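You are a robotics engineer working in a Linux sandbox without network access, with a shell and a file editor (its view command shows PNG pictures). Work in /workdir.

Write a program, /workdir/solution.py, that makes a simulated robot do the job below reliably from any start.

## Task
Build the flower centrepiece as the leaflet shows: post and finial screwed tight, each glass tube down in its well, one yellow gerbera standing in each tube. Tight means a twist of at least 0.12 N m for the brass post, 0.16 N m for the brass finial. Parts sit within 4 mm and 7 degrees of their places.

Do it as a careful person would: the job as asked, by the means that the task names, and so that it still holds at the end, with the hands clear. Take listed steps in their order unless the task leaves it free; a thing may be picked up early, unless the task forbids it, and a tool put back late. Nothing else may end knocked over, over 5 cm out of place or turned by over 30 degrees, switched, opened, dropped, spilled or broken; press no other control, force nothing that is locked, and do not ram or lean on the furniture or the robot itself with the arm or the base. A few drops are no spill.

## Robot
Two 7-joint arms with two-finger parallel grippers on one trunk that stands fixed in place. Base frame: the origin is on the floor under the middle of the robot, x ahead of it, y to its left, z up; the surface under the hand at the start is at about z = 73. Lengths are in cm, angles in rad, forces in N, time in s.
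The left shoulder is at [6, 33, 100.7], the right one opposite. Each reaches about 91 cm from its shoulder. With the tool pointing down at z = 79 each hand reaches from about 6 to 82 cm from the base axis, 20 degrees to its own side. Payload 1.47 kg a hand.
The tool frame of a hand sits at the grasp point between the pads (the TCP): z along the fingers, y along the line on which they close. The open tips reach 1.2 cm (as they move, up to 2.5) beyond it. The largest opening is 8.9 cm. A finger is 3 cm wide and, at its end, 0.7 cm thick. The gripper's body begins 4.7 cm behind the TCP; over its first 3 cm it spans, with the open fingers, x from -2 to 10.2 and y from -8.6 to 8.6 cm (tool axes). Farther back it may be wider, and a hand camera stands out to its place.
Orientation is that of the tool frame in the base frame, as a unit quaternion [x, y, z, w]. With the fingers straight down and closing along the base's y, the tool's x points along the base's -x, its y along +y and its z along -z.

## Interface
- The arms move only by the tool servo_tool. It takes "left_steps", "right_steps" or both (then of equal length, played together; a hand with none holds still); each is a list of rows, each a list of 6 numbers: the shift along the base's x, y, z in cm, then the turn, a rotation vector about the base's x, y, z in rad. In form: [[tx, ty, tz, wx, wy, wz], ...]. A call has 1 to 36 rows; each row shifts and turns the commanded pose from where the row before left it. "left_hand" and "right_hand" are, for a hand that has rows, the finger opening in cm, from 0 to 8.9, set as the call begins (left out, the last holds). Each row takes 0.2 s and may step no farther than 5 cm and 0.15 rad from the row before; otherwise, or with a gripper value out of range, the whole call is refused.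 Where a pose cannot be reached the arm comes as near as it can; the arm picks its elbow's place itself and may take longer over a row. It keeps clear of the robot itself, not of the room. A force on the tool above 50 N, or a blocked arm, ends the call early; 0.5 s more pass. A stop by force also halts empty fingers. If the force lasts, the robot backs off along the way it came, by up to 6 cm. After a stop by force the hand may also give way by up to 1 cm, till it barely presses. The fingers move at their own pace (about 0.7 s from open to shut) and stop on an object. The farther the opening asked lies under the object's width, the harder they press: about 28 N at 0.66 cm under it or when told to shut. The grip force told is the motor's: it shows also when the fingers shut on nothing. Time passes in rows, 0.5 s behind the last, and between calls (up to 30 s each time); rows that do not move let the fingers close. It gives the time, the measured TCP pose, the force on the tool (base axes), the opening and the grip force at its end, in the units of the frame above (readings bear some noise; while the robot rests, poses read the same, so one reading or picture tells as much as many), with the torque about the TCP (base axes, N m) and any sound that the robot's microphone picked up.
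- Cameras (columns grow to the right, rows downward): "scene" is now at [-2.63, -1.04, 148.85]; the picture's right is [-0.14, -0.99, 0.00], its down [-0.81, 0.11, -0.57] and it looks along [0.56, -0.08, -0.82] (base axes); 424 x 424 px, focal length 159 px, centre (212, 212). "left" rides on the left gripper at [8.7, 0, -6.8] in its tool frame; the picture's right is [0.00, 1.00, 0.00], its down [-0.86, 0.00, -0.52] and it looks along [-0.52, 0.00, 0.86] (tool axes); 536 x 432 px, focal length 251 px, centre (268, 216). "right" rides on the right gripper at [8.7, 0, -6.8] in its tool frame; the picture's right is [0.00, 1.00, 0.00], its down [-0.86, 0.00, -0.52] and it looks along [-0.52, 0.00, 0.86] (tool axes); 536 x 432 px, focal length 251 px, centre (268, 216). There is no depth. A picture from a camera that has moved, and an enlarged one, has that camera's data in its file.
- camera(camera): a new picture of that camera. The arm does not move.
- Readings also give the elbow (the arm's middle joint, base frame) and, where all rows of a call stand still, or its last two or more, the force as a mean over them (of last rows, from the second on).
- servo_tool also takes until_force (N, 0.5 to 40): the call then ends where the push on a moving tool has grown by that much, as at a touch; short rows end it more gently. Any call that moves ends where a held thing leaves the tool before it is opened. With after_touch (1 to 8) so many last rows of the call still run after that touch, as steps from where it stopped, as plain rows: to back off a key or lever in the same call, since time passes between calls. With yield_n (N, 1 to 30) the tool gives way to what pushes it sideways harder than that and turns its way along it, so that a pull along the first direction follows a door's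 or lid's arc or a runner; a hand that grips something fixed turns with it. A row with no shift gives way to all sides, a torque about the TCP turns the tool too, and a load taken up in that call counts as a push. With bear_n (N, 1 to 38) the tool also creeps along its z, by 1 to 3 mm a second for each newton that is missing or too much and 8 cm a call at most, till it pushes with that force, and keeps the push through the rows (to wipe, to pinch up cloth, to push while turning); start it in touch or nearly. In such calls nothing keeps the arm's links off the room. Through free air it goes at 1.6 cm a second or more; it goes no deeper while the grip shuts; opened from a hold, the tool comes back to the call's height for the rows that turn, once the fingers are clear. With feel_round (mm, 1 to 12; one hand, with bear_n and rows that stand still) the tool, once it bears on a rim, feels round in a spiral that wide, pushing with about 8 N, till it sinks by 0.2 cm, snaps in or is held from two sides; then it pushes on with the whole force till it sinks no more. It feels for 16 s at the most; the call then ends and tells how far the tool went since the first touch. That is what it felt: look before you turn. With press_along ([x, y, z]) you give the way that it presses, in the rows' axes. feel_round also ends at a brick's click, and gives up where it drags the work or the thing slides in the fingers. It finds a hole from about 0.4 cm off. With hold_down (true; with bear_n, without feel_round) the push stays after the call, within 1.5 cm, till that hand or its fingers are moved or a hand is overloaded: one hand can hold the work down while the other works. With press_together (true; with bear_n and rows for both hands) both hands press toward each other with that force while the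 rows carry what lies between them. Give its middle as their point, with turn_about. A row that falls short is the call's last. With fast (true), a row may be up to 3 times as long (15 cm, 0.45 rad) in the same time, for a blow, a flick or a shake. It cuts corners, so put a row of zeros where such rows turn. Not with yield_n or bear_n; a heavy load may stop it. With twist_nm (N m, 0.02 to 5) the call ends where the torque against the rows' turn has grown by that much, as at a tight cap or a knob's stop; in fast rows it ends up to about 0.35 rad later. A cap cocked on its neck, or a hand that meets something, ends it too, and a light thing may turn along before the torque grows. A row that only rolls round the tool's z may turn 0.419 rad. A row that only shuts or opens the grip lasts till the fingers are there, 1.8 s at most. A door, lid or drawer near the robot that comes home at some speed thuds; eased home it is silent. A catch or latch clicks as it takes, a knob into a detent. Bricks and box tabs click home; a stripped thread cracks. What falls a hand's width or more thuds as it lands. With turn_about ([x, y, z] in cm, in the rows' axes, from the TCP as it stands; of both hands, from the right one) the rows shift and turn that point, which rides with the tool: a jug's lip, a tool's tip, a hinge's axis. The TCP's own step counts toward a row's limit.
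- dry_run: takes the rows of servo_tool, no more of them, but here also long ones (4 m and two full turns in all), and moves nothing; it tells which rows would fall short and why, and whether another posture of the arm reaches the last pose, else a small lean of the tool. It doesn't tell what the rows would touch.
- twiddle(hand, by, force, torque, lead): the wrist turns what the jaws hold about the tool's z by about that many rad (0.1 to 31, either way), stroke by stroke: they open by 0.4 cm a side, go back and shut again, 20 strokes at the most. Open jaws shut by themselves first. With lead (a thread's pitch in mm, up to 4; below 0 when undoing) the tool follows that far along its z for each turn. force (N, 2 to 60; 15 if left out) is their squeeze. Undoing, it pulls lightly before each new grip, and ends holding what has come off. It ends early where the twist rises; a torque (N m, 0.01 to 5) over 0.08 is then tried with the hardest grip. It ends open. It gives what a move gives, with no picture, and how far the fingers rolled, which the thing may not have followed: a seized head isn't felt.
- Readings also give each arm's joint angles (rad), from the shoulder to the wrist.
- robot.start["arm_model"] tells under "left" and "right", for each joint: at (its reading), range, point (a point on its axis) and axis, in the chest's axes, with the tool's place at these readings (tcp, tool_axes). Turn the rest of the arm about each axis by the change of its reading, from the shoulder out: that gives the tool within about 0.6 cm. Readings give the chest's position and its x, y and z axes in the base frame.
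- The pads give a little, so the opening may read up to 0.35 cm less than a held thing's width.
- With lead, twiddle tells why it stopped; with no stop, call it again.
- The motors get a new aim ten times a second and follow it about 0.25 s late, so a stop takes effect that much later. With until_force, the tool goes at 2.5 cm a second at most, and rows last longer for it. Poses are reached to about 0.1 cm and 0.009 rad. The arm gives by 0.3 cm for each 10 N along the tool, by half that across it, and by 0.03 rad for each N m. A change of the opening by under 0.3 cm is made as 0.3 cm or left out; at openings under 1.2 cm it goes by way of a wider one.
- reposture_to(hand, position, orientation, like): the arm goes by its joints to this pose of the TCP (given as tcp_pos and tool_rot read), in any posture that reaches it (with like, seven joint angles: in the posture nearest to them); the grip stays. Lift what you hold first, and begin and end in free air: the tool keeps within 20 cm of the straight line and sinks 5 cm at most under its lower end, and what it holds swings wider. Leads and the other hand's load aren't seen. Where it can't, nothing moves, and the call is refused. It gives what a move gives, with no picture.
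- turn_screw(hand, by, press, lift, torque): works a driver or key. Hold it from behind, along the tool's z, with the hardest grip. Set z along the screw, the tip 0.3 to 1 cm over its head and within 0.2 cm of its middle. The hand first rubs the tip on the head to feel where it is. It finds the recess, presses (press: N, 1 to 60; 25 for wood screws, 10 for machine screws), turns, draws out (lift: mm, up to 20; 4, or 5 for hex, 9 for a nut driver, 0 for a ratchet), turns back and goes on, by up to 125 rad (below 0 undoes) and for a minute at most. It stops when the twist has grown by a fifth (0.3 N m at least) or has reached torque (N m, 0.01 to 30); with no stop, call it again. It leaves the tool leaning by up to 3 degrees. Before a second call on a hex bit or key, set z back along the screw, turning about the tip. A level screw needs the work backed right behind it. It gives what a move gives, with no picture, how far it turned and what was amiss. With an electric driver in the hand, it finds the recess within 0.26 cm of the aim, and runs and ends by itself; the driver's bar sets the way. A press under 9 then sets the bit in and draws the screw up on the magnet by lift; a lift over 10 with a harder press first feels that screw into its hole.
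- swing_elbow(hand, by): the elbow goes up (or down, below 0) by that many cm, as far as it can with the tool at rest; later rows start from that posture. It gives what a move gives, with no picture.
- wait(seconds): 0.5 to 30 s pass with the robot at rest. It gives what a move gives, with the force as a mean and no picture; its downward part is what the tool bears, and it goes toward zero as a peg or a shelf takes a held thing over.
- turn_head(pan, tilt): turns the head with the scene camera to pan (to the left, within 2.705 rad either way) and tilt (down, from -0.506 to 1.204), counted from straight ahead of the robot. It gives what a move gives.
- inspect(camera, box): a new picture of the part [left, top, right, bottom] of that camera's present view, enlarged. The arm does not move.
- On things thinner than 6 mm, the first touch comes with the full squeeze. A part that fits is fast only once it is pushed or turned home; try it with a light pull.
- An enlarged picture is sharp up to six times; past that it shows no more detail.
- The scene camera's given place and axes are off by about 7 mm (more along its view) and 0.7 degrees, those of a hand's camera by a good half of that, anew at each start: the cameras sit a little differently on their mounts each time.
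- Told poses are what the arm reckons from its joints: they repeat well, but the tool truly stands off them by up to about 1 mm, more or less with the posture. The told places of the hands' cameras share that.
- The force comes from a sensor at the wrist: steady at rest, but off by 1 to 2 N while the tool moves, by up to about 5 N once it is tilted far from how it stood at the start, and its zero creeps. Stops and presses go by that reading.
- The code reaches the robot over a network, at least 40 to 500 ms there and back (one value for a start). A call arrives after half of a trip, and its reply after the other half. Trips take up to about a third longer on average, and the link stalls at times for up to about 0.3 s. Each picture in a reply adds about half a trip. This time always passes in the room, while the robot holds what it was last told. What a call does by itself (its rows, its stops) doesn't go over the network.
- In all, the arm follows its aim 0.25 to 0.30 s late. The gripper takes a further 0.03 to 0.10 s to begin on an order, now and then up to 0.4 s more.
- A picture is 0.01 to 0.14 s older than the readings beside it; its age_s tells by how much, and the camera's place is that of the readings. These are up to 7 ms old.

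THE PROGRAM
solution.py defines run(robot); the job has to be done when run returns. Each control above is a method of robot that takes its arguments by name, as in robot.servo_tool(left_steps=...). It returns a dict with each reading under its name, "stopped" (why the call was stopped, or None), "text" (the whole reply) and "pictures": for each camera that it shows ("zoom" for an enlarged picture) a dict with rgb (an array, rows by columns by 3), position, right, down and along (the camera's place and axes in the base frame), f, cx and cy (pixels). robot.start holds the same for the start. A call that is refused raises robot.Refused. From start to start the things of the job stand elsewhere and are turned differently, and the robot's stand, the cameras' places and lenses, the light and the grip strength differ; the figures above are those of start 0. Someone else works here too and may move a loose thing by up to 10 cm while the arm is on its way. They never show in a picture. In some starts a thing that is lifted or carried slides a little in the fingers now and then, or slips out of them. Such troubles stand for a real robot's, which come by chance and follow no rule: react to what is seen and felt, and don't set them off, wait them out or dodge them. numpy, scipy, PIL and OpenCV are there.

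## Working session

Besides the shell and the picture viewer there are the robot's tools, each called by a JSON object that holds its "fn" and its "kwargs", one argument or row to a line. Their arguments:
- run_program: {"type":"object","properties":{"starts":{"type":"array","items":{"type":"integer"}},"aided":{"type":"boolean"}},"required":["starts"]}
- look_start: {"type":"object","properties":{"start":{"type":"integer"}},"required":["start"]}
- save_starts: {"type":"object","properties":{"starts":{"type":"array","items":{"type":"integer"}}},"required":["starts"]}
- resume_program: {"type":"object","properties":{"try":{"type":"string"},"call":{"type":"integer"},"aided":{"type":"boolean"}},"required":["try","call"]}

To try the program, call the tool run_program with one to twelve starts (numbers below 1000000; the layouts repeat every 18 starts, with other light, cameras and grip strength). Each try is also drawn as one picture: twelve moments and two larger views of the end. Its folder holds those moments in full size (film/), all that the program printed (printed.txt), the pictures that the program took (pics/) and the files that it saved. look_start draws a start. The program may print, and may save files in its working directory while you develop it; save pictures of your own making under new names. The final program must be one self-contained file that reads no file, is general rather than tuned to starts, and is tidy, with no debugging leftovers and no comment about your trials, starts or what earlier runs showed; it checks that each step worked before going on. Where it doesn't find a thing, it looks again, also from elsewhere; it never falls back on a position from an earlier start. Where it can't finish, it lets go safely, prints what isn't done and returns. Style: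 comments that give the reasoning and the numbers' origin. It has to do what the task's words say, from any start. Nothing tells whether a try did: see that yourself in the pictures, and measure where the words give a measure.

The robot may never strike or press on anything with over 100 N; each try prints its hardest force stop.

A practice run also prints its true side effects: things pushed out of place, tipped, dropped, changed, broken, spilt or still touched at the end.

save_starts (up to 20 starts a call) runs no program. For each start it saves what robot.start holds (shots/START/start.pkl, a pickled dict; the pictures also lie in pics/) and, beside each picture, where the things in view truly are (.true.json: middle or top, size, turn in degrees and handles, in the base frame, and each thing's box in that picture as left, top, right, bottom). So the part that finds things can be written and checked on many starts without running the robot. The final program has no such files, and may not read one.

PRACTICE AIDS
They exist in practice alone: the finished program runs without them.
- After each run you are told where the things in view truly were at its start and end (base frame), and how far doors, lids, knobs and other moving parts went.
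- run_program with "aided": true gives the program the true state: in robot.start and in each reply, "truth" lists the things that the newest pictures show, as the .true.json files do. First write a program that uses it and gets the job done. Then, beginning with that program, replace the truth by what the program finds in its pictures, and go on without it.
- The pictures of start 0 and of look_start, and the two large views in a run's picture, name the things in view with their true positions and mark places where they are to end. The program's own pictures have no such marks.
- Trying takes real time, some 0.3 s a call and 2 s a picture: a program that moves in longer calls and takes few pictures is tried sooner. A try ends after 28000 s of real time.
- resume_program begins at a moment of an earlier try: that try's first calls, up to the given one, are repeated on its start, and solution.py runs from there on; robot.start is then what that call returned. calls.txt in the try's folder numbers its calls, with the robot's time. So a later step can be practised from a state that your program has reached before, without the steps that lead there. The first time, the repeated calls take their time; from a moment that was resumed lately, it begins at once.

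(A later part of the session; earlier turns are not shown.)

```bash
cd /workdir; cat src/p4_things.py src/p6_scene.py
```

```text
class Turned:
    """A part that is round about an axis, which runs from its base to its top."""

    slope = 0.0  # of its axis, when it lies on the table
    stereo = [1.0, 1.0, 0.5, 0.2, 0.1]  # its freedom when pictures from several places are to tell height and tilt too

    def __init__(self, base, axis=UP):
        self.base, self.axis = np.array(base, float), unit(np.array(axis, float))

    @classmethod
    def resting(cls, spot, axis):
        """The part with its middle over a spot and its lowest point at that spot's height."""
        thing = cls(spot - axis * cls.length / 2, axis)
        return cls(thing.base + (spot[2] - thing.lowest()) * UP, axis)

    @classmethod
    def lying(cls, spot, way):
        """The part on its side over a spot, with its top end toward a heading."""
        return cls.resting(spot, unit(heading(way) + cls.slope * UP))

    def at(self, height):
        return self.base + height * self.axis

    def lowest(self):
        return min(body[:, 2].min() for body in self.bodies())

    def end_for_end(self):
        return type(self)(self.at(self.length), -self.axis)

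    @property
    def middle(self):
        return self.at(self.length / 2)

    @property
    def upright(self):
        return self.axis[2] > 0.97

    @property
    def on_its_head(self):
        return self.axis[2] < -0.9

    @property
    def propped(self):
        """Whether it rests on something else than the bare table, so that its height and tilt are not known."""
        return self.lowest() > TABLE + 0.3 or 0.04 < abs(self.axis[2]) < 0.998

    def sight(self):
        """The middle and the radius of what a close look should show."""
        return self.middle, self.length / 2 + 1.5

    def bodies(self):
        return [turned(self.base, self.axis, outline) for outline in self.outlines]

    def shape(self):
        return [(body, YELLOWER) for body in self.bodies()]

    def surface(self):
        """Points all over the part, for keeping clear of it."""
        rings = []
        for outline in self.outlines:
            radii, heights = np.array(outline).T
            for height in np.linspace(heights[0], heights[-1], int(np.ptp(heights) / 0.8) + 2):
                radius = np.interp(height, heights, radii)
                rings.append(circle(self.at(height), radius, self.axis, int(radius * 8) + 2))
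        return np.concatenate(rings)

    def freedom(self):
        """How far a fit may shift the part in x, y and z, swing it and tilt it (rad).

        One picture tells little of the distance, so the height and the tilt are held.
        """
        return [1.0, 1.0, 0.005, 0.001 if self.upright else 0.3, 0.001]

    def varied(self, change):
        side = unit(np.cross(UP if abs(self.axis[2]) < 0.9 else heading(0.0), self.axis))
        axis = unit(self.axis + change[3] * side + change[4] * np.cross(self.axis, side))
        return type(self)(self.middle + change[:3] - axis * self.length / 2, axis)


class Post(Turned):
    name, length, radius = "post", POST_LENGTH, POST_R
    outlines = (((POST_R, 0.0), (POST_R, POST_BODY)), ((STUD_R, POST_BODY), (STUD_R, POST_LENGTH)))


class Finial(Turned):
    name, length, radius = "finial", FINIAL_HEIGHT, FINIAL_R
    outlines = (FINIAL_OUTLINE,)

    def freedom(self):
        """A fallen finial may lean on something."""
        return super().freedom() if self.upright else [1.0, 1.0, 0.05, 0.3, 0.1]


class Tube(Turned):
    name, length, radius = "tube", TUBE_LENGTH, TUBE_R
    outlines = (((TUBE_R, 0.0), (TUBE_R, TUBE_LENGTH)),)

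    def shape(self):
        """From above a standing tube is a dark ring; a lying one shows faint sides."""
        if not self.upright:
            return [(self.bodies()[0], None)]
        return [(circle(self.at(TUBE_LENGTH), TUBE_R), DARKER), (circle(self.at(TUBE_LENGTH), TUBE_BORE_R), -DARKER)]

    def sight(self):
        return (self.at(TUBE_LENGTH), 3.0) if self.upright else super().sight()

    def freedom(self):
        """The sharp rim does tell its height: the tube may stand on the table, in the stand or in a well."""
        return [1.0, 1.0, 0.4, 0.001, 0.001] if self.upright else super().freedom()


class Flower(Turned):
    name, length, radius = "flower", FLOWER_LENGTH, STEM_R
    upright, propped = False, True  # it can neither stand by itself nor lie flat
    slope = (HEAD_R - STEM_R) / HEAD_AT
    outlines = (((STEM_R, 0.0), (STEM_R, STEM_LENGTH)),
                ((STEM_R, STEM_LENGTH), (1.2, HEAD_AT - 0.1), (HEAD_R, HEAD_AT), (HEAD_R, FLOWER_LENGTH)))

    def stem(self):
        return np.linspace(self.base, self.at(STEM_LENGTH), 50)

    def lies_under(self, other):
        gaps, nearest = KDTree(other.stem()[:, :2]).query(self.stem()[:, :2])
        closest = gaps.argmin()
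        return gaps[closest] < 2 * STEM_R and other.stem()[nearest[closest], 2] > self.stem()[closest, 2]

    def shape(self, length=STEM_LENGTH):
        """The stem, and its end once more: that short edge alone tells the place along it."""
        return [(turned(self.base, self.axis, ((STEM_R, 0.0), (STEM_R, end))), GREENER) for end in (length, 1.0)]


class Holder:
    """The holder; its first ring lies at the given angle, before the tilt to its axis."""

    name, radius, upright = "holder", HUB_R, True
    stereo = [1.0, 1.0, 0.5, 8.0, 0.1, 0.1]

    def __init__(self, base, angle, axis=UP):
        self.base = self.middle = np.array(base, float)
        self.angle, self.axis = float(angle), unit(axis)
        self.propped = self.base[2] > TABLE + 0.3

    def at(self, height):
        return self.base + height * self.axis

    def rings(self, height):
        return self.at(height) + five_places(np.zeros(3), self.angle) @ tilting(self.axis).T

    def lowest(self):
        return self.rings(0.0)[:, 2].min()

    def sight(self):
        return self.base, WELL_CIRCLE + RING_OUT + 1.0

    def shape(self):
        return [(turned(ring, self.axis, ((RING_OUT, 0.0), (RING_OUT, RING_HEIGHT))), DARKER) for ring in self.rings(0.0)]

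    def surface(self):
        rings = self.rings(RING_HEIGHT)
        return np.concatenate([circle(ring, RING_OUT, self.axis, 16) for ring in rings]
                              + [np.linspace(self.at(RING_HEIGHT), ring, 8) for ring in rings]
                              + [circle(self.at(HUB_HEIGHT), HUB_R, self.axis, 12)])

    def freedom(self):
        return [1.0, 1.0, 0.03, 8.0, 0.001, 0.001]

    def varied(self, change):
        return Holder(self.base + change[:3], self.angle + change[3], self.axis + [*change[4:], 0.0])


class Foot:
    """The foot, its first well at the given angle.  Once the holder is on, twist is how far it is turned from that."""

    name = "foot"

    def __init__(self, base, angle, twist=None):
        self.base, self.angle, self.twist = np.array(base, float), float(angle), twist

    def wells(self, z):
        return five_places(at_height(self.base, z), self.angle)

    def lowest(self):
        return TABLE

    def holder(self):
        return Holder(at_height(self.base, POST_TOP), self.angle + self.twist)

    def tube(self, index):
        """A tube as it stands in a well, led by its ring."""
        well = self.wells(WELL_BOTTOM)[index]
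        return Tube(well, self.holder().rings(RING_HEIGHT / 2)[index] - well)

    def flower(self, index):
        """A flower as it stands in a tube, leaning outward and so away from the others."""
        tube, outward = self.tube(index), heading(self.angle + 72.0 * index)
        return Flower(tube.at(TUBE_FLOOR), tube.axis + np.radians(FLOWER_LEAN) * outward)

    def shape(self):
        """The top's rim, the five wells under their chamfers, and the rings over them."""
        return ([(circle(at_height(self.base, FOOT_TOP), FOOT_R, count=120), WARMER)]
                + [(circle(well, WELL_R), None) for well in self.wells(FOOT_TOP - 0.15)]
                + ([] if self.twist is None else self.holder().shape()))

    def freedom(self):
        return [1.0, 1.0, 0.03, 8.0, 4.0]

    def varied(self, change):
        return Foot(self.base + change[:3], self.angle + change[3], None if self.twist is None else self.twist + change[4])

    def surface(self):
        top = at_height(self.base, FOOT_TOP)
        return np.concatenate([circle(top, radius, count=int(radius * 8)) for radius in np.arange(1.5, FOOT_R + 0.1)]
                              + [[at_height(top, FOOT_STUD_TOP)]])


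def refine(thing, views, reaches=(0.6, 0.3, 0.15), stereo=False):
    """The thing as these pictures show it, and the share of each of its outlines that they bear out."""
    spread = thing.stereo if stereo else thing.freedom()
    change, shares = fit(views, lambda trial: thing.varied(trial).shape(), np.zeros(len(spread)), spread, reaches)
    return thing.varied(change), shares.mean(0)


def best_views(views, point, count=4):
    """Those of the pictures that show a point most nearly from above."""
    ranked = sorted(views, key=lambda view: -view.steepness(*point))
    return list(itertools.islice((view for view in ranked if view.shows(point)), count))



# A grip: the point at a height on the thing's axis lies at a depth past the TCP, and by the offset toward the
# camera.  The turn is the hand's yaw, counted from the axis if the thing lies.  The fingers come down at the opening.
Grip = collections.namedtuple("Grip", "height depth turn lean roll opening offset", defaults=[0.0])

MARGIN = 0.35  # the least room that the hand keeps; close looks place things to about 0.1 cm
AMPLE = 1.5  # more room than this is no gain


def opening_for(part):
    return 2 * part.radius + 2.0


def grip_pose(thing, grip):
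    if thing.upright:
        axes = tilting(thing.axis) @ tool_axes(grip.turn, grip.lean)
    elif thing.on_its_head:
        axes = tool_axes(grip.turn, grip.lean)
    else:
        roll = Rotation.from_rotvec(np.radians(grip.roll) * thing.axis).as_matrix()
        axes = roll @ tool_axes(grip.turn + bearing(thing.axis), grip.lean)
    return pose_of(thing.at(grip.height) - axes @ [grip.offset, 0.0, grip.depth], axes)


def hand_room(pose, gap, obstacles):
    """How far the hand stays from the obstacles, and all but its finger tips from the table."""
    local = (obstacles - pose[:3]) @ tool_axes(*pose[3:])
    boxes = hand_boxes(gap)
    low, high = boxes[:, 0::2], boxes[:, 1::2]
    local = local[((local > low.min(0) - AMPLE) & (local < high.max(0) + AMPLE)).all(1)][:, None]
    room = np.linalg.norm(np.maximum(np.maximum(low - local, local - high), 0), axis=-1).min(initial=AMPLE)
    above = hand_corners(pose, gap)[:, 2] - TABLE
    return min(room, above[32:].min()) if above.min() > 0.05 else 0.0


class Load:
    """A thing as it sits in the fingers, which centre it between them."""

    def __init__(self, thing, pose, grip):
        axes = tool_axes(*pose[3:])
        self.thing, self.taken_at, self.grip = thing, pose, grip
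        self.base = (thing.base - pose[:3]) @ axes * [1, 0, 1]
        self.axis = unit(thing.axis @ axes * [1, 0, 1])
        self.points = (thing.surface() - pose[:3]) @ axes
        if isinstance(thing, Holder):
            self.spoke = (thing.rings(0.0)[0] - thing.base) @ axes

    def surface(self, pose):
        return pose[:3] + self.points @ tool_axes(*pose[3:]).T

    def at(self, pose):
        """The thing where it is with the hand at this pose."""
        axes = tool_axes(*pose[3:])
        if isinstance(self.thing, Holder):
            axis = axes @ self.axis
            return Holder(pose[:3] + axes @ self.base, bearing(axes @ self.spoke @ tilting(axis)), axis)
        return type(self.thing)(pose[:3] + axes @ self.base, axes @ self.axis)

    def standing(self, base, yaw):
        """The pose of the hand at which the thing stands upright on this point."""
        lean = np.degrees(np.arctan2(self.axis[0], -self.axis[2]))
        return pose_at(base - tool_axes(yaw, lean) @ self.base, wrap(yaw), lean)

    def lying(self, laid):
        """The pose of the hand, its closing line level, at which the thing lies like this one."""
        side = np.sign(self.axis[0])  # whether its top end points toward the camera
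        yaw = bearing(side * laid.axis)
        lean = np.degrees(np.arctan(self.axis[2] / self.axis[0]) + side * np.arcsin(laid.axis[2]))
        return pose_at(laid.base - tool_axes(yaw, lean) @ self.base, yaw, lean)


class Scene:
    """What stands where, and how a hand gets about in it."""

    def __init__(self):
        self.foot = None
        self.loose = []  # the parts that lie about
        self.stacked = 0  # how many of post, holder and finial are on the foot
        self.fast = 0  # how many of them are screwed or clamped tight
        self.tubes, self.flowers = set(), set()  # the wells that hold one
        self.clutter = np.zeros((0, 3))  # points on everything else
        self.bare = np.zeros((0, 3))  # points on the bare table

    def of_kind(self, kind):
        return [thing for thing in self.loose if isinstance(thing, kind)]

    def built(self):
        """The centrepiece as far as it is built."""
        foot = self.foot
        if foot is None:
            return []
        stack = [Post(at_height(foot.base, FOOT_TOP)), self.stacked > 1 and foot.holder(),
                 Finial(at_height(foot.base, HUB_TOP))]
        return ([foot] + stack[:self.stacked] + [foot.tube(index) for index in self.tubes]
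                + [foot.flower(index) for index in self.flowers])

    def obstacles(self, without=()):
        things = [thing for thing in self.loose + self.built() if thing not in without]
        return np.concatenate([self.clutter] + [thing.surface() for thing in things])

    def ceiling(self):
        """The height above which neither a part nor the centrepiece is in the way."""
        return 2.0 + (WELL_BOTTOM + TUBE_FLOOR + FLOWER_LENGTH if self.flowers else HUB_TOP + FINIAL_HEIGHT)

    def way(self, arm, goal, gap, obstacles, load=None, start=None):
        """A way to a pose: straight up, across above everything, and straight down.

        start is a pose with its joints, if not the present ones.  Returns the
        three waypoints and the joints at the last, or None if there is no way.
        """
        start, joints = start or (arm.pose, arm.joints)
        tree = KDTree(obstacles) if len(obstacles) else None
        turn = wrap(goal[3] - start[3])
        for turn in (turn, turn - np.copysign(360.0, turn)):  # the short way round may run the wrist to its stop
            goal = np.r_[goal[:3], start[3] + turn, goal[4:]]
            sweep = [start] + between(start, goal, np.inf, 30.0)
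            hang = max(pose[2] - hand_corners(pose, gap)[:, 2].min() for pose in sweep)
            if load:
                hang = max([hang] + [pose[2] - load.surface(pose)[:, 2].min() for pose in sweep])
            for level in self.ceiling() + hang + np.array([0.0, 12.0]):
                up, over = (shifted(pose, max(level - pose[2], 0.0) * UP) for pose in (start, goal))
                across, down = between(up, over, 2.5, 4.0), between(over, goal, 2.0)
                track = arm.chain.follow(joints, between(start, up, 2.5) + across + down)
                if track is None:
                    break
                if any(hand_room(pose, gap, obstacles) < MARGIN for pose in down):
                    return None
                links = np.concatenate([arm.chain.links(joints) for joints in track[::2] + track[-1:]])
                if links[:, 2].min() < TABLE + LINK_R + 1.0 or (tree and tree.query(links)[0].min() < LINK_R + 1.0):
                    break
                if all(hand_room(pose, gap, obstacles) > 1.0
                       and not (load and tree and tree.query(load.surface(pose))[0].min() < 1.0) for pose in across):
                    return [up, over, goal], track[-1]
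        return None

    def ways(self, arm, goals, gap, obstacles, load=None, start=None, tries=20):
        """The ways to those of the (cost, pose, label) goals that have one, roomiest and cheapest first."""
        rooms = [hand_room(pose, gap, obstacles) for _, pose, _ in goals]
        ranked = sorted((cost - rooms[index] + 3.0 * sum(alike(pose, other) for other in arm.shunned), index)
                        for index, (cost, pose, _) in enumerate(goals) if rooms[index] > MARGIN)
        for _, index in ranked[:tries]:
            _, pose, label = goals[index]
            way = self.way(arm, pose, gap, obstacles, load, start)
            if way:
                yield way[0], way[1], label

    def choose_grip(self, arm, thing, grips, places, obstacles):
        """The best of the (cost, grip) pairs with which the thing can be taken and brought to one of its places."""
        opening = opening_for(thing)
        goals = [(cost, grip_pose(thing, grip), grip) for cost, grip in grips]
        for way, joints, grip in self.ways(arm, goals, opening, obstacles, tries=60):
            load = Load(thing, way[-1], grip)
            if next(self.ways(arm, places(load), opening, obstacles, load, (way[-1], joints)), None):
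                return grip
        return None

    def way_out(self, arm, obstacles):
        """The poses, mostly none, by which a load that fell under the centrepiece's overhang gets out before it rises."""
        tree, points = KDTree(np.concatenate([part.surface() for part in self.built()])), arm.load.surface(arm.pose)

        def brushes(rise, aside):
            path = np.r_[np.linspace(0.5 * UP, rise * UP, 10), np.linspace(rise * UP, rise * UP + aside, 25),
                         aside + np.arange(rise, 20.0, 0.5)[:, None] * UP]
            return (tree.query(points + path[:, None], distance_upper_bound=0.5)[0] < 0.5).sum()

        if not brushes(1.0, 0.0 * UP):
            return []
        ways = [(rise, far * heading(way)) for far in (2.0, 4.0, 8.0, 12.0) for way in np.arange(0.0, 360.0, 30.0)
                for rise in (0.5, 2.0, 5.0)] + [(5.0, 0.0 * UP)]
        for rise, aside in sorted(ways, key=lambda way: brushes(*way) + np.linalg.norm(way[1]) - way[0]):
            up, out = shifted(arm.pose, rise * UP), shifted(arm.pose, rise * UP + aside)
            path = between(arm.pose, up, 1.0) + between(up, out, 1.0) + between(out, shifted(out, 15.0 * UP), 2.5)
            if arm.chain.follow(arm.joints, path) and all(hand_room(pose, arm.gap, obstacles) > MARGIN for pose in path):
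                return [up, out]
        return []

    def spots(self, arms, without, least):
        """(Cost, point) pairs of bare places with at least this much room: open and handy ones are cheap."""
        room = KDTree(self.obstacles([without])[:, :2]).query(self.bare[:, :2])[0]
        cost = np.where(room > least, 0.15 * np.maximum(10.0 - room, 0), np.inf)
        for arm in arms:  # a hand works best 35 to 55 cm from its shoulder
            reach = np.linalg.norm(self.bare[:, :2] - arm.shoulder[:2], axis=1)
            cost += 0.06 * np.maximum(np.abs(reach - 45.0) - 10.0, 0)
        cost += 0.005 * np.linalg.norm(self.bare - without.middle, axis=1)
        spots = []
        while np.isfinite(cost.min(initial=np.inf)) and len(spots) < 12:
            spots.append((cost.min(), self.bare[cost.argmin()]))
            cost[np.linalg.norm(self.bare - spots[-1][1], axis=1) < 4.0] = np.inf
        return spots


def low_grip(thing, height, turn, lean, offset=0.0, clear=0.25):
    """A grip on a fallen thing, as deep as leaves the tips' lower edge just clear of what it lies on."""
    cos, sin = np.cos(np.radians(lean)), np.sin(np.radians(lean))
    room = thing.at(height)[2] - thing.lowest() - clear - 1.6 * abs(sin) - offset * sin
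    return Grip(height, 2.45 - room / cos, turn, lean, 0.0, opening_for(thing), offset)


def fallen_finial_grips(finial, to_stand):
    """Grips on its band with a corner of the pads, from which the hand can turn it upright, or else level."""
    rise = (90.0 if to_stand else 0.0) - np.degrees(np.arcsin(finial.axis[2]))
    on_its_head, grips = finial.on_its_head, []
    for turn in np.arange(0.0, 360.0, 30.0) if on_its_head else (0.0, 180.0):
        for lean in np.arange(-35.0, 66.0, 5.0):
            # Near the table the camera bounds the lean one way, and the wrist the other.
            ends = [lean + rise, lean - rise] if on_its_head else [lean + rise * np.cos(np.radians(turn))]
            offset = -0.55 if lean > 0 else 0.7 if on_its_head else 0.15
            grips += [(max(abs(lean - 10), abs(end - 10)) / 40, low_grip(finial, FINIAL_BAND, turn, lean, offset))
                      for end in ends if -38.0 < end < 63.0]
        if on_its_head and not to_stand:  # this one needs the least room, but can only bring it elsewhere as it is
            grips += [(3.0 + offset, low_grip(finial, FINIAL_BAND, turn, -5.0, offset)) for offset in (0.0, 1.0)]
    return grips


def stem_grips(flower, to_stand):
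    """Grips on a flower's stem: for planting it, or else any that gets hold of it.  Tilts are toward its head."""
    rise, grips = np.degrees(np.arcsin(flower.axis[2])), []
    if to_stand:
        # The stem is best held above the part that goes into the tube.  The more the hand leans over the
        # head, the lower it must hold the stem to clear the petals, and the farther the flower has to slide.
        holds = [(0.0, 11.9, 18.0), (0.1, 12.1, 9.0), (0.2, 12.3, 0.0), (1.5, 11.2, 18.0), (1.5, 11.0, 27.0)]
        rolls = (0.0, -12.0, 12.0, -22.0, 22.0)
    else:
        holds = [(abs(height - 11.0) / 8 + abs(tilt) / 60, height, tilt) for height in (11.0, 8.5, 6.0, 4.0, 2.5)
                 for tilt in (-65.0, -50.0, -35.0, -20.0, 0.0, 15.0, 30.0) if height + tilt / 15 < 12.5]
        rolls = (0.0, -22.0, 22.0, -45.0, 45.0, -90.0, 90.0)
    for (cost, height, tilt), turn, roll in itertools.product(holds, (0.0, 180.0), rolls):
        lean = tilt - rise if turn else rise - tilt
        grip = Grip(height, 1.6, turn, lean, roll, opening_for(flower))
        if not to_stand and flower.at(height)[2] < TABLE + 2.0 and abs(lean) < 70.0:
            # Close to the table, only the lower corner of the pads gets round the stem.
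            grip = low_grip(flower, height, turn, lean, -np.clip(lean / 20, -1.0, 1.0))._replace(roll=roll)
        lean, roll = grip_pose(flower, grip)[4:]
        # Turned about, the hand plants with its camera and its wrist underneath, which need the height of a good tilt.
        if -45.0 < lean < 85.0 and abs(roll) < 46.0 and not (to_stand and turn and tilt < 18.0):
            grips.append((cost + abs(roll) / 30 + turn / 400, grip))
    return grips


def grips_for(thing, to_stand=False):
    """The (cost, grip) pairs that suit a thing as it stands or lies."""
    opening = opening_for(thing)
    if isinstance(thing, Flower):
        return stem_grips(thing, to_stand)
    if thing.upright:
        # The finger tips end a little above what lies round the part once it is in its place.
        tips = {"post": 3.0, "holder": RING_HEIGHT + 0.2, "finial": 1.1, "tube": TUBE_LENGTH - 2.4}[thing.name]
        leans = (0.0, 6.0) if isinstance(thing, Holder) else (0.0, 10.0, 20.0, 30.0)
        grips = [Grip(tips + 1.6 * np.sin(np.radians(lean)), 2.45, turn, lean, 0.0, opening)
                 for turn in np.arange(-165.0, 166.0, 15.0) for lean in leans]
        if isinstance(thing, Finial):  # where it has rolled against something, only the pads' edge gets at it
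            grips += [grip._replace(offset=1.0) for grip in grips if not grip.lean]
        return [(abs(grip.turn) / 400 + grip.lean / 25 + 3.0 * grip.offset, grip) for grip in grips]
    if isinstance(thing, Finial):
        return fallen_finial_grips(thing, to_stand)
    if to_stand:
        # The hand leans over the top end, so that it leans as far the other way once the thing stands.
        heights = (3.0, 2.2) if isinstance(thing, Post) else (6.5, 5.0)
        choices = [(cost + index / 5, height, turn, lean) for index, height in enumerate(heights)
                   for cost, turn, lean in ((0.0, 180.0, 45.0), (0.1, 180.0, 55.0), (0.2, 180.0, 35.0), (0.5, 180.0, 65.0),
                                            (0.5, 0.0, -35.0), (0.6, 0.0, -25.0), (0.8, 0.0, -15.0))]
    else:
        middle = POST_BODY / 2 if isinstance(thing, Post) else thing.length / 2
        choices = [(abs(lean) / 60 + abs(shift) / 5, middle + shift + np.cos(np.radians(turn)) * lean / 30, turn, lean)
                   for turn in (0.0, 180.0) for lean in (0.0, 15.0, -15.0, 30.0, 45.0) for shift in (0.0, -1.2, 1.2)]
    return [(cost + extra, low_grip(thing, *choice, clear=clear))
            for cost, *choice in choices for extra, clear in ((0.0, 0.25), (2.0, 0.55))]
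```

```bash
cd /workdir; cat src/p5_find.py; cat devrun.py devsol.py build.py lg.sh sm.sh
```

```text
SEARCH_LOW, SEARCH_HIGH = (20.0, -75.0), (92.0, 50.0)  # the top that the hands can reach


def round_edges(plan, views, z, radius):
    """Per cell: how well the pictures show an edge running round it at this height and radius."""
    votes, seen = sum(np.array(ring_votes(plan, *edges(plan, view, z, 0.3), radius, 0.15)) for view in views)
    return votes / (seen + 0.5)


def find_foot(views, ring_z=FOOT_TOP, ring_r=WELL_R):
    """The foot: a big round edge with five small ones inside, its wells or the holder's rings."""
    plan = Plan(SEARCH_LOW, SEARCH_HIGH, 0.2)
    five, angle = five_fold(plan, round_edges(plan, views, ring_z, ring_r))
    # The foot scores 0.3 to 0.6 here, and nothing else above 0.2.
    for cell in plan.peaks(np.minimum(round_edges(plan, views, FOOT_TOP, FOOT_R), 2 * five), 0.2, FOOT_R):
        return Foot(plan.point(cell, TABLE), angle[cell])
    return None


def find_holder(views, foot):
    """The holder as five dark rings: flat on the table, or else each at a height of its own."""
    plan = Plan(SEARCH_LOW, SEARCH_HIGH, 0.2)
    for levels in (np.array([TABLE]), np.arange(TABLE, POST_TOP + 3.0, 0.6)):
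        votes = np.array([round_edges(plan, views, z + RING_HEIGHT / 2, RING_OUT) for z in levels])
        # A tilt draws the rings closer together in the plan.
        five, angle = five_fold(plan, ndimage.maximum_filter(votes.max(0), 1 if len(levels) == 1 else 3))
        for cell in plan.peaks(five, 0.25, 2.0)[:5]:  # on the table it scores 0.5 to 0.6, and nothing else above 0.2
            holder = Holder(plan.point(cell, TABLE), angle[cell])
            rings = holder.rings(0.0) - holder.base
            near = ndimage.maximum_filter(votes, (1, 3, 3))[(slice(None), *plan.index(holder.rings(0.0)))]
            weights = near.max(0).clip(0.01)[:, None] ** 2
            slope_x, slope_y, z = np.linalg.lstsq(np.c_[rings[:, :2], np.ones(5)] * weights,
                                                  levels[near.argmax(0), None] * weights, rcond=None)[0][:, 0]
            holder = Holder(at_height(holder.base, z), holder.angle, np.array([-slope_x, -slope_y, 1.0]))
            holder, shares = refine(holder, best_views(views, holder.base), stereo=len(levels) > 1)
            note("holder", holder.base.round(2), holder.axis.round(2), five[cell].round(2), shares.round(2))
            wells = apart(holder.base, foot.base) < 1.0 and holder.base[2] < FOOT_TOP + 0.5
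            if np.median(shares) > 0.5 and not wells:
                return holder
    return None


def find_standing_tubes(views):
    """Likely tubes with their scores, best first: dark rings that line up at the height of a rim."""
    plan = Plan(SEARCH_LOW, SEARCH_HIGH, 0.1)
    score = np.zeros(plan.x.shape)
    for z in (TABLE + TUBE_LENGTH, TABLE + TUBE_LENGTH + 0.5):  # on the table, or in the wooden stand
        total = weight = 0
        for view in views:
            votes, seen = ring_votes(plan, *dark_lines(plan, view, z), (TUBE_R + TUBE_BORE_R) / 2, 0.1)
            # A rim is dark only from above.  The root lets no single picture carry the vote.
            steep = np.clip((view.steepness(plan.x, plan.y, z) - 0.72) / 0.2, 0, 1)
            total, weight = total + steep * np.sqrt(np.maximum(votes * seen, 0)), weight + steep * seen
        score = np.maximum(score, (total / (weight + 0.35)) ** 2)
    return [(Tube(plan.point(cell, TABLE)), score[cell]) for cell in plan.peaks(score, 0.2, 2 * TUBE_R - 0.2)]


def find_lying_tubes(views, table):
    """Likely lying tubes, best first: two faint parallel edges, between which the glass greys the table's blue."""
    plan = Plan(SEARCH_LOW, SEARCH_HIGH, 0.15)
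    field = redness = weight = 0
    for view in views:
        one, seen = edges(plan, view, TABLE + TUBE_R, 0.1)
        steep = np.clip(view.steepness(plan.x, plan.y, TABLE) - 0.7, 0, 1) * seen
        red = np.clip(view.lay(view.tones(), plan, TABLE + TUBE_R)[..., 0], -0.3, 0.1)
        field, redness, weight = field + one * steep, redness + np.nan_to_num(red) * steep, weight + steep
    field, redness = field / (weight + 0.1), redness / (weight + 1e-6)
    clear = redness < table[0] / 4
    x, y = plan.offsets(TUBE_LENGTH / 2 + 1.0)
    score, angle = np.zeros(plan.x.shape), np.zeros(plan.x.shape)
    for turn in np.arange(0.0, 180.0, 6.0):
        cos, sin = heading(turn)[:2]
        along, across = x * cos + y * sin, y * cos - x * sin

        def strip(image, side, width, ends=(-TUBE_LENGTH / 2, TUBE_LENGTH / 2)):
            kernel = (np.abs(across - side) < width / 2) & (along > min(ends)) & (along < max(ends))
            return correlate(image, kernel / kernel.sum())

        lengthwise = -(field * np.exp(-2j * np.radians(turn))).real
        votes = np.array([strip(lengthwise, side, 0.6, (0.0, end))
                          for side in (-1.15, 1.15) for end in (-TUBE_LENGTH / 2, TUBE_LENGTH / 2)])
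        votes = (votes.min(0) + votes.mean(0)) / 2 * (votes.min(0) > 0.03) * strip(clear, 0.0, 2.0) ** 3
        inside, beside = (np.minimum(strip(redness, -side, 0.8), strip(redness, side, 0.8)) for side in (0.5, 2.2))
        votes *= np.clip((inside - beside) / 0.02, 0.2, 1.0)
        angle[votes > score] = turn
        score = np.maximum(score, votes)
    return [(Tube(plan.point(cell, TABLE + TUBE_R) - TUBE_LENGTH / 2 * heading(angle[cell]), heading(angle[cell])),
             score[cell]) for cell in plan.peaks(score, 0.12, 4.0)]


def gloom(tube, view):
    """How much darker than the table a lying tube looks behind its top end, seen from beyond that end.

    Behind the open end the glass is clear, under 0.15; behind the closed end it is dark, over 0.35.
    """
    brightness, side = view.tones()[..., 2].copy(), np.cross(UP, tube.axis)
    middles = np.linspace(tube.at(TUBE_LENGTH - 3.5), tube.at(TUBE_LENGTH - 1.5), 10)[:, None]
    inside, beside = (view.read(brightness, middles + np.array(offsets)[:, None] * side)
                      for offsets in (np.linspace(-1.0, 1.0, 21), (-1.9, -1.7, 1.7, 1.9)))
    return np.nanmedian(beside) - np.nanpercentile(inside, 25)


class Volume:
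    """The space over the table, with the colours that the survey's pictures give each voxel.

    A voxel that all pictures show as gold or green lies in a thing of that
    colour; one through which some picture shows the table is empty.
    """

    def __init__(self, views, table):
        self.plan = Plan(SEARCH_LOW, SEARCH_HIGH, 0.3)
        self.levels = np.arange(TABLE + 0.2, TABLE + 13.0, 0.4)
        counts = np.zeros((len(self.levels), *self.plan.x.shape, 4), np.float32)
        for view in views:
            tones = view.tones()
            bare = (np.linalg.norm(tones[..., :2] - table[:2], axis=-1) < 0.085) & (tones[..., 2] > table[2] - 0.9)
            masks = np.dstack([is_gold(tones), is_green(tones), bare, np.isfinite(tones[..., 0])]).astype(np.float32)
            for count, z in zip(counts, self.levels):
                count += np.nan_to_num(view.lay(masks, self.plan, z))
        gold, green, self.bare, self.seen = np.moveaxis(counts, -1, 0)
        self.gold = (gold > 0.7 * self.seen) & (self.seen > 1.5)
        self.green = (green > 0.55 * self.seen) & (self.seen > 1.5)

    def points(self, mask):
        level, row, column = np.nonzero(mask)
        return np.c_[self.plan.x[row, column], self.plan.y[row, column], self.levels[level]]

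    def blobs(self, mask, least):
        """The points of each lump that has enough voxels."""
        labels, count = ndimage.label(ndimage.binary_dilation(mask), np.ones((3, 3, 3)))
        points = self.points(mask)
        lumps = (points[labels[mask] == label] for label in range(1, count + 1))
        return [lump for lump in lumps if len(lump) >= least]

    def ground(self, things):
        """Maps of the bare table and of the height of all that is not one of these things."""
        plan = self.plan
        bare = self.bare[0] > 0.9
        heights = np.cumprod(self.bare < 0.9, axis=0).sum(0) * 0.4
        heights[heights > 12.5] = 27.0  # taller than the volume: as tall as a leaflet

        # The table reaches as far as its colour does.  What hides its far part is a leaflet,
        # which leans back by 36 degrees.
        body = ndimage.binary_opening(bare, np.ones((5, 5)))
        labels, _ = ndimage.label(body)
        body = labels == np.bincount(labels[body]).argmax()
        across = body.sum(0) * plan.cell > 8.0
        near = np.percentile(np.where(body, plan.x, np.inf).min(0)[across], 20)
        on_table = (plan.x > near + 0.6) & ndimage.binary_erosion(across, iterations=3)[None]
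        far = np.where(body, plan.x, -np.inf).max(0)
        heights = np.where(plan.x > far, np.minimum((plan.x - far) * 1.4, 27.0), heights) * on_table
        for thing in things:
            footprint = np.ones(plan.x.shape, bool)
            points = thing.surface()
            footprint[plan.index(points[points[:, 2] < thing.lowest() + 2.2])] = False
            under = ndimage.distance_transform_edt(footprint) * plan.cell < 1.0
            heights[under] = np.minimum(heights[under], max(thing.lowest() - TABLE - 0.5, 0.0))
        return bare & on_table, ndimage.grey_opening(heights, (3, 3))


def principal(points):
    """The middle of a lump, its long direction, and its extent along that."""
    centre = points.mean(0)
    direction = np.linalg.svd(points - centre, full_matrices=False)[2][0]
    along = (points - centre) @ direction
    return centre + direction * (along.max() + along.min()) / 2, direction, float(np.ptp(along))


def along_line(points, origin, direction, width):
    """Which of the points lie near a line, and how far along it they are."""
    along = (points - origin) @ direction
    return np.linalg.norm(points - origin - along[:, None] * direction, axis=1) < width, along


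def fullest_stretch(points, origin, direction, width):
    """Which of the points lie near a line, on that stretch of a stem's length where the most do."""
    near, along = along_line(points, origin, direction, width)
    starts = np.sort(along[near])
    start = starts[np.argmax(np.searchsorted(starts, starts + STEM_LENGTH) - np.arange(len(starts)))] if near.any() else 0.0
    return near & (along > start - 0.2) & (along < start + STEM_LENGTH + 0.2)


def straight_runs(points, least):
    """The straight runs among the points, fullest first.  They may cross each other, and have gaps."""
    chance = np.random.default_rng(0)
    while len(points) >= least:
        ones, others = chance.choice(points, (2, 4000))
        span = np.linalg.norm(others - ones, axis=1)
        tried = np.nonzero((span > 3.0) & (span < STEM_LENGTH))[0][:400]
        near = max((fullest_stretch(points, ones[k], unit(others[k] - ones[k]), 0.6) for k in tried), key=np.sum, default=0)
        if np.sum(near) < least:
            return
        near |= fullest_stretch(points, *principal(points[near])[:2], 0.9)
        yield points[near]
        points = points[~near]


def find_flowers(views, volume, foot):
    """The loose flowers: straight green runs that point at a gold lump, the head."""
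    fits, gold = [], volume.points(volume.gold)
    for run in itertools.islice(straight_runs(volume.points(volume.green), 30), 20):
        centre, direction, length = principal(run)
        for axis in (direction, -direction):  # another flower's head may lie at the stem's other end
            near, along = along_line(gold, centre, axis, 2.0)
            petals = along[near & (along > length / 2 - 2.0) & (along < HEAD_AT + 2.0 - length / 2)]
            if length > 6.0 and len(petals) >= 15:
                guess = Flower(centre + (np.median(petals) - HEAD_AT) * axis, axis)
                fits.append(refine(guess, best_views(views, centre), (1.0, 0.6, 0.3, 0.15), stereo=True))
    flowers = []
    for flower, shares in sorted(fits, key=lambda fitted: -fitted[1].sum()):
        # Where few pictures show a stem, its green is drawn out along their rays, and a poor double fits beside it.
        double = any(np.median(KDTree(one.stem()[:, :2]).query(flower.stem()[:, :2])[0]) < (0.5 if shares[0] > 0.8 else 2.2)
                     for one in flowers)
        if shares[0] > 0.45 and not double:
            flowers.append(flower)
    return [flower for flower in flowers
            if flower.axis[2] < 0.97 or min(apart(flower.at(8.0), well) for well in foot.wells(0.0)) > TUBE_R]


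def has_flower(tube, views):
    """Whether a head shows over a tube: a dark heart amid petals, yellow or bleached by glare."""
    top = tube.at(TUBE_FLOOR + FLOWER_LENGTH - 0.3)
    plan = Plan(top - 5.0, top + 5.0, 0.1)
    radii = np.hypot(*plan.offsets(2.3))
    ring, heart = (radii > 1.0) & (radii < 2.3), radii < 0.4
    scores = []
    for view in best_views(views, top, 3):
        redness, yellowness, brightness = np.moveaxis(view.lay(view.tones(), plan, top[2]), -1, 0)
        glare = view.lay(view.rgb[..., 0].astype(np.float32), plan, top[2]) > 235
        petals = correlate(((yellowness > 0.4) | glare) & (redness > -0.15), ring / ring.sum())
        contrast = correlate(np.nan_to_num(brightness, nan=4.0), ring / ring.sum() - heart / heart.sum())
        brown = correlate(redness + yellowness > 0.25, heart / heart.sum())  # unlike the black holder
        # A stem that leans as far as its tube allows has its head 1.9 cm off the middle.
        scores.append((petals * brown * np.clip(contrast / 0.3, 0, 1))[np.hypot(plan.x - top[0], plan.y - top[1]) < 2.3].max())
    note("head", np.round(scores, 2))
    return bool(scores) and np.median(scores) > 0.65  # a head scores over 0.9, an empty tube under 0.4


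def finial_attitudes(spot):
    """The ways a finial can rest: upright, on its head, on its band, or on the band's edge and one of its ends."""
    axes = [heading(way) * np.cos(rise) + UP * np.sin(rise)
            for rise in np.radians([0.0, 21.0, -44.0]) for way in np.arange(0.0, 360.0, 30.0)]
    return [Finial.resting(spot, axis) for axis in [UP, -UP] + axes]


def best_fit(guesses, views):
    """The one of these guesses that the pictures bear out best, refined, and its share of matched outline."""
    best = (guesses[0], 0.0)
    for guess in guesses:
        thing, shares = refine(guess, views)
        best = max(best, (thing, shares.mean()), key=lambda fitted: fitted[1])
        if best[1] > 0.9:
            break
    return best


def find_brass(views, volume, flowers, foot):
    """The loose post and finial, each as the gold lump and attitude that fits it best."""
    best = {}
    for lump in volume.blobs(volume.gold, 60):
        centre, direction, length = principal(lump * [1, 1, 0])
        taken = [foot.base] + [flower.at(HEAD_AT) for flower in flowers]
        if length > 10.0 or lump[:, 2].min() > TABLE + 3.5 or any(apart(centre, point) < 1.2 for point in taken):
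            continue
        floor = FOOT_TOP if apart(centre, foot.base) < FOOT_R else TABLE
        spot = at_height(lump.mean(0), floor)
        if length > 4.2:
            guesses = [Post(spot + POST_R * UP - way * POST_BODY / 2, way) for way in (direction, -direction)]
        else:
            guesses = [Post(spot)] + finial_attitudes(spot)[:14]
        thing, share = best_fit(guesses, best_views(views, spot))
        if share > best.get(thing.name, (0.45, None))[0]:
            best[thing.name] = (share, thing)
    return {name: thing for name, (_, thing) in best.items()}

"""Development wrapper: logs notes, views and (when aided) the truth."""
import sys,pickle,traceback,time; sys.path.insert(0,'/workdir')
import main, numpy as np
np.set_printoptions(precision=2,suppress=True,linewidth=200)
class Spy:
    def __init__(s,r): s.r=r; s.start=r.start; s.Refused=r.Refused; s.n=0; s.truth=r.start.get('truth',[]); s.t=0
    def __getattr__(s,k):
        f=getattr(s.r,k)
        def g(**kw):
            s.n+=1; rep=f(**kw); s.t=rep.get('time',s.t); s.last=rep
            if rep.get('truth'): s.truth=rep['truth']
            txt=rep.get('text','')
            extra=[l for l in txt.split('\n') if l and not l.startswith(('time','left_','right_','chest','head pan','truth','It is shown')) and not (l.startswith('stops so far') and not rep.get('stopped')) and 'joints allow' not in l and 'changed by as much' not in l]
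            if k not in('camera','inspect') and extra and 'every row is in reach' not in txt: print('   #%d %s: %s'%(s.n,k,' | '.join(extra)[:400]),file=LOG,flush=True)
            return rep
        return g
def run(robot,hook=None,resume=None,attempts=None):
    global LOG
    LOG=open('log.txt','w'); spy=Spy(robot); views=[]
    KEY={'tube':'glass','flower':'gerbera'}
    def tr(name,p):
        c=[t for t in spy.truth if KEY.get(name,name) in t['name'] and 'stand' not in t['name'] and 'rest' not in t['name']]
        if not c: return ''
        t=min(c,key=lambda t:np.linalg.norm(np.array(t['centre'])-p)); return 'TRUE %s yaw %s tilt %s z %s'%(t['centre'],t['yaw'],t['tilt'],t['foot_top_z'])
    def note(*w):
        x=''
        if w[0]=='see': x=tr(w[1],w[2]+w[3]*{'flower':8.2,'tube':5,'post':4}.get(w[1],0))
        if w[0] in('examine','ends') and w[1] is not None: x=tr({'examine':'finial','ends':'tube'}[w[0]],w[1])
        if w[0]=='head' and job.scene.foot and spy.truth and not job.left.load and job.surveyed:
            x=' '.join('(%.1f,%.1f t%d)'%(*(np.array(t['centre'][:2])-job.scene.foot.base[:2]),t['tilt']) for t in spy.truth if 'gerbera' in t['name'] and t['tilt']<45)
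        if w[0]=='foot': x=tr('foot',w[1])
        if w[0] in('seat','plant','set down','feel','stem') :
            a=job.left if w[0] in('plant','stem') else job.right
            if a.load:
                th=a.load.at(a.measured()); x='est %s '%th.middle+tr(th.name,th.middle)
        if w[0]=='STEP':
            snaps[spy.n]=pickle.dumps(dict(start=spy.start,job={k:v for k,v in job.__dict__.items() if k not in('robot','left','right') and not callable(v)},arms={a.side:{k:v for k,v in a.__dict__.items() if k!='robot'} for a in(job.left,job.right)}))
            pickle.dump(snaps,open('snaps.pkl','wb'))
        print('#%d t%.0f v%d'%(spy.n,spy.t,len(views)),*w,x,file=LOG,flush=True)
    main.note=note
    def pr(*w): print(*w); note('PRINT',*w)
    main.print=pr
    init=main.View.__init__
    def vinit(v,pic,arm):
        init(v,pic,arm); views.append(dict(call=spy.n,side=arm.side,gap=v.gap,told_place=v.told_place,told_axes=v.told_axes,focal=v.focal,centre=v.centre,pose=arm.pose.copy()))
    main.View.__init__=vinit
    snaps={}
    if resume:
        import glob; S=pickle.loads(pickle.load(open(sorted(glob.glob('/workdir/runs/%s*/snaps.pkl'%resume[0]))[-1],'rb'))[resume[1]]); spy.start=S['start']; spy.n=resume[1]
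    job=main.Job(spy)
    if resume:
        job.__dict__.update(S['job'])
        for a in(job.left,job.right): a.__dict__.update(S['arms'][a.side])
    if attempts: main.ATTEMPTS=attempts
    if hook: hook(job,spy,note)
    try: job.build()
    except Exception: traceback.print_exc(); traceback.print_exc(file=LOG)
    finally:
        if spy.truth:
            try: report(robot,job)
            except Exception: traceback.print_exc(file=LOG)
        pickle.dump(dict(views=views,cal={a.side:(a.mount,a.white) for a in(job.left,job.right)},scene=job.scene,table=job.table),open('views.pkl','wb'))
        print('calls',spy.n,'pictures',len(views),'time %.0f'%spy.t,'cpu %.0f'%time.process_time())

def report(robot,job):
    T=robot.camera(camera='right')['truth']+robot.camera(camera='scene')['truth']
    seen=[]
    for t in T:
        if any(k in t['name'] for k in('foot','holder','glass','gerbera','post','finial')) and not any(t['centre']==u['centre'] and t['name']==u['name'] for u in seen): seen.append(t)
    if not seen: return
    F=[t for t in seen if 'foot' in t['name']][0]; c=np.array(F['centre'][:2])
    print('END',' '.join('%s r%.1f z%.1f y%d t%d;'%(t['name'].split()[-1][:3],np.linalg.norm(np.array(t['centre'][:2])-c),t['centre'][2],(t['yaw']-F['yaw']+36)%72-36 if 'holder' in t['name'] else (t['yaw']-F['yaw']+180)%360-180,t['tilt']) for t in sorted(seen,key=lambda t:t['name'])),file=LOG,flush=True)
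import sys; sys.path.insert(0,'/workdir')
import devrun
def run(robot): devrun.run(robot, attempts=4)
import glob
open('/workdir/main.py','w').write(''.join(open(f).read() for f in sorted(glob.glob('/workdir/src/p*.py'))))
#!/bin/bash
# usage: lg.sh run from to
f=/workdir/runs/$1/log.txt
sed -E "s/stopped in row [0-9]+ \((left|right) hand\): the force on the tool changed by as much as was asked; the commanded pose now lies on the row's line, as far along as the tool got/TOUCH/; s/np\.(False_|True_)/\1/g; s/array//g; s/np.float64//g; s/^#([0-9]+) t[0-9]+ /#\1 /; s/ +/ /g" $f | grep -v -E "servo_tool: *(TOUCH)?$" | awk -v a=${2:-0} -v b=${3:-99999} '{n=$1; sub("#","",n); if(n+0>=a && n+0<=b) print}' | cut -c1-${W:-170}
#!/bin/bash
# usage: sm.sh RUNPREFIX : one summary per try
for d in /workdir/runs/$1*/; do echo "== $d $(tail -n1 $d/printed.txt)"; grep -E "PRINT|^END|Error|out of reach" $d/log.txt | sed -E 's/stopped in row [0-9]+ //; s/; the commanded pose.*//; s/ y-?[0-9]+ t/ t/3g; s/ger r[0-9.]+ z82.[56] t/g/g; s/tub r(5.9|6.0|6.1) z79.0 t[01];/T/g' | cut -c1-${W:-220}; done
```

```bash
cd /workdir; cat tq.py; cat solution.py; ls runs | tail -30; cat sub.py
```

```text
"""Dev experiment: follow the true yaws while tightening."""
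import numpy as np, main
from main import *
def tools(job,spy,note):
    def yaws():
        T=job.robot.camera(camera='right')['truth']
        out={k:next((t['yaw'] for t in T if k in t['name']),None) for k in('post','holder','finial','foot')}
        return ' '.join('%s %s'%kv for kv in out.items())
    return yaws
def hook1(job,spy,note):
    yaws=tools(job,spy,note); arm=job.right
    def build():
        job.come_onto(Post,FOOT_TOP+3.0); note('Y',yaws())
        job.run_down(Post); note('Y',yaws())
        arm.rest(); zero=arm.torque[2]
        arm.grip(0.0); note('Y force',spy.last['right_finger_force'],arm.gap)
        for k in range(20):
            arm.go(turned_by(arm.pose,-3.0)); arm.rest(); note('Y %.2f'%(arm.torque[2]-zero),arm.force,round(arm.measured()[3],1),yaws())
        arm.grip(4.2); note('Y',yaws())
        for force in (60,60):
            rep=arm.update(job.robot.twiddle(hand='right',by=1.5,force=force,torque=0.6)); arm.rebase()
            note('Y tw',rep['text'][-600:].replace('\n','|'),yaws())
        arm.grip(4.2); arm.go(np.r_[arm.pose[:3],40.,0,0]); arm.grip(0.0)
        arm.move(turned_by(arm.pose,-100.0)); note('Y cont',arm.torque[2]-zero,yaws())
        arm.grip(4.2); arm.go(np.r_[arm.pose[:3],60.,0,0]); arm.grip(0.0)
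        arm.servo([[0,0,0,0,0,-0.4]]*6); arm.rebase(); note('Y fast',arm.torque[2]-zero,yaws())
        job.lift_off(Post)
    job.build=build
def hook2(job,spy,note):
    yaws=tools(job,spy,note); arm=job.right
    def steps(n):
        arm.rest(); zero=arm.torque[2]
        arm.grip(0.0); note('Y force',spy.last['right_finger_force'],arm.gap,yaws())
        for k in range(n):
            arm.go(turned_by(arm.pose,-3.0)); arm.rest(); note('Y %.2f'%(arm.torque[2]-zero),arm.force,round(arm.measured()[3],1),yaws())
        arm.grip(5.0); note('Y',yaws())
    def build():
        job.come_onto(Finial,HUB_TOP+1.1); note('Y',yaws())
        job.run_down(Finial); note('Y',yaws())
        job.lift_off(Finial); job.come_onto(Finial,HUB_TOP+0.7); steps(26)
        job.lift_off(Finial); job.come_onto(Finial,HUB_TOP+1.1); note('Y',yaws())
        job.run_down(Finial); note('Y',yaws())
        job.lift_off(Finial); job.come_onto(Finial,HUB_TOP+0.7); note('Y',yaws())
        job.twiddle(-1.5,FINIAL_TWIST); note('Y',yaws())
        job.lift_off(Finial); job.come_onto(Finial,HUB_TOP+1.1); note('Y',yaws())
        job.run_down(Finial); note('Y',yaws())
        job.lift_off(Finial)
    job.build=build
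def hook3(job,spy,note):
    yaws=tools(job,spy,note); arm=job.right
    def stroke(deg,rows,**o):
        arm.grip(5.0); arm.go(np.r_[arm.pose[:3],30.,0,0]); arm.rest(); zero=arm.torque[2]; arm.grip(0.0)
        rep=arm.servo([[0,0,0,0,0,-np.radians(deg)]]*rows,**o); arm.rebase()
        note('Y',deg,rows,o,'%.2f'%(arm.torque[2]-zero),arm.force,round(arm.pose[3]),(rep['stopped'] or '')[:60],yaws())
    def build():
        job.come_onto(Finial,HUB_TOP+1.1)
        job.run_down(Finial); note('Y',yaws())
        job.lift_off(Finial); job.come_onto(Finial,HUB_TOP+0.7)
        stroke(1.0,36,twist_nm=0.25);stroke(2.0,30,twist_nm=0.25); stroke(2.0,30); stroke(4,15); stroke(4,15,twist_nm=0.25); stroke(8,8); stroke(8,8,twist_nm=0.25); stroke(8,8); stroke(14,5);stroke(14,5,twist_nm=0.25);stroke(14,5); stroke(23,3); stroke(23,3)
        job.lift_off(Finial)
    job.build=build
def hook4(job,spy,note):
    yaws=tools(job,spy,note); arm=job.right
    def stroke(pose,rows=16,deg=4):
        arm.grip(5.0); arm.go(shifted(pose,UP*0.5)); arm.go(pose,step=0.3,until_force=6.0); arm.rest(); zero=arm.torque[2]; arm.grip(0.0)
        F=spy.last['right_finger_force']; g=arm.gap
        rep=arm.servo([[0,0,0,0,0,-np.radians(deg)]]*rows); arm.rebase()
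        note('Y',pose,F,g,'%.2f'%(arm.torque[2]-zero),arm.force,round(arm.pose[3]),(rep['stopped'] or '')[:60],yaws())
    def build():
        job.come_onto(Finial,HUB_TOP+1.1)
        job.run_down(Finial); note('Y',yaws())
        job.lift_off(Finial); job.come_onto(Finial,HUB_TOP+0.7); p=arm.pose.copy(); p[3]=30
        stroke(shifted(p,0.7*UP)); stroke(shifted(p,0.35*UP)); stroke(p); stroke(shifted(p,-0.5*UP)); stroke(shifted(p,-0.5*UP))
        arm.grip(5.0); arm.go(p)
        for tq in (0.25,0.4,1.0):
            rep=arm.update(job.robot.twiddle(hand='right',by=2.0,force=60,torque=tq)); arm.rebase()
            note('Y tw',tq,rep['stopped'],rep.get('fingers rolled'),yaws())
        job.lift_off(Finial)
    job.build=build
def hook5(job,spy,note):
    yaws=tools(job,spy,note); arm=job.right
    def tw(by,force,tq):
        rep=arm.update(job.robot.twiddle(hand='right',by=by,force=force,torque=tq,lead=float(np.sign(by)))); arm.rebase()
        note('Y tw',by,force,tq,rep['stopped'],rep.get('fingers rolled'),arm.pose,yaws()); return rep['stopped']
    def build():
        job.come_onto(Finial,HUB_TOP+1.1); note('Y',yaws())
        for k in range(4):
            if tw(31,7,0.04): break
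        for force,tq in ((7,0.04),(5,0.03),(5,0.04),(9,0.04),(9,0.06),(7,0.03),(7,0.05)):
            job.lift_off(Finial); job.come_onto(Finial,HUB_TOP+0.9)
            tw(-1.5,10,0.3); tw(5,force,tq); tw(3,force,tq)
        job.lift_off(Finial)
    job.build=build
import sys; sys.path.insert(0,'/workdir')
import devrun, tq
def run(robot): devrun.run(robot, hook=tq.hook5, resume=('042_start60',273))
035_start50
035_start51
035_start52
035_start53
035_start54
035_start55
035_start56
036_start54
037_start54
038_start44
039_start46
040_start46
041_start46
042_start44
042_start54
042_start55
042_start57
042_start58
042_start59
042_start60
042_start61
042_start62
042_start63
042_start64
042_start65
043_start60
044_start60
045_start60
046_start60
047_start60
def sub(p,*pairs):
    p='/workdir/src/'+[f for f in __import__('os').listdir('/workdir/src') if f.startswith(p)][0]
    s=open(p).read()
    for a,b in pairs:
        if isinstance(a,tuple):
            i=s.index(a[0]); j=s.index(a[1],i); s=s[:i]+b+s[j:]
        else:
            assert s.count(a)==1,(p,a,s.count(a))
            s=s.replace(a,b)
    open(p,'w').write(s)
```

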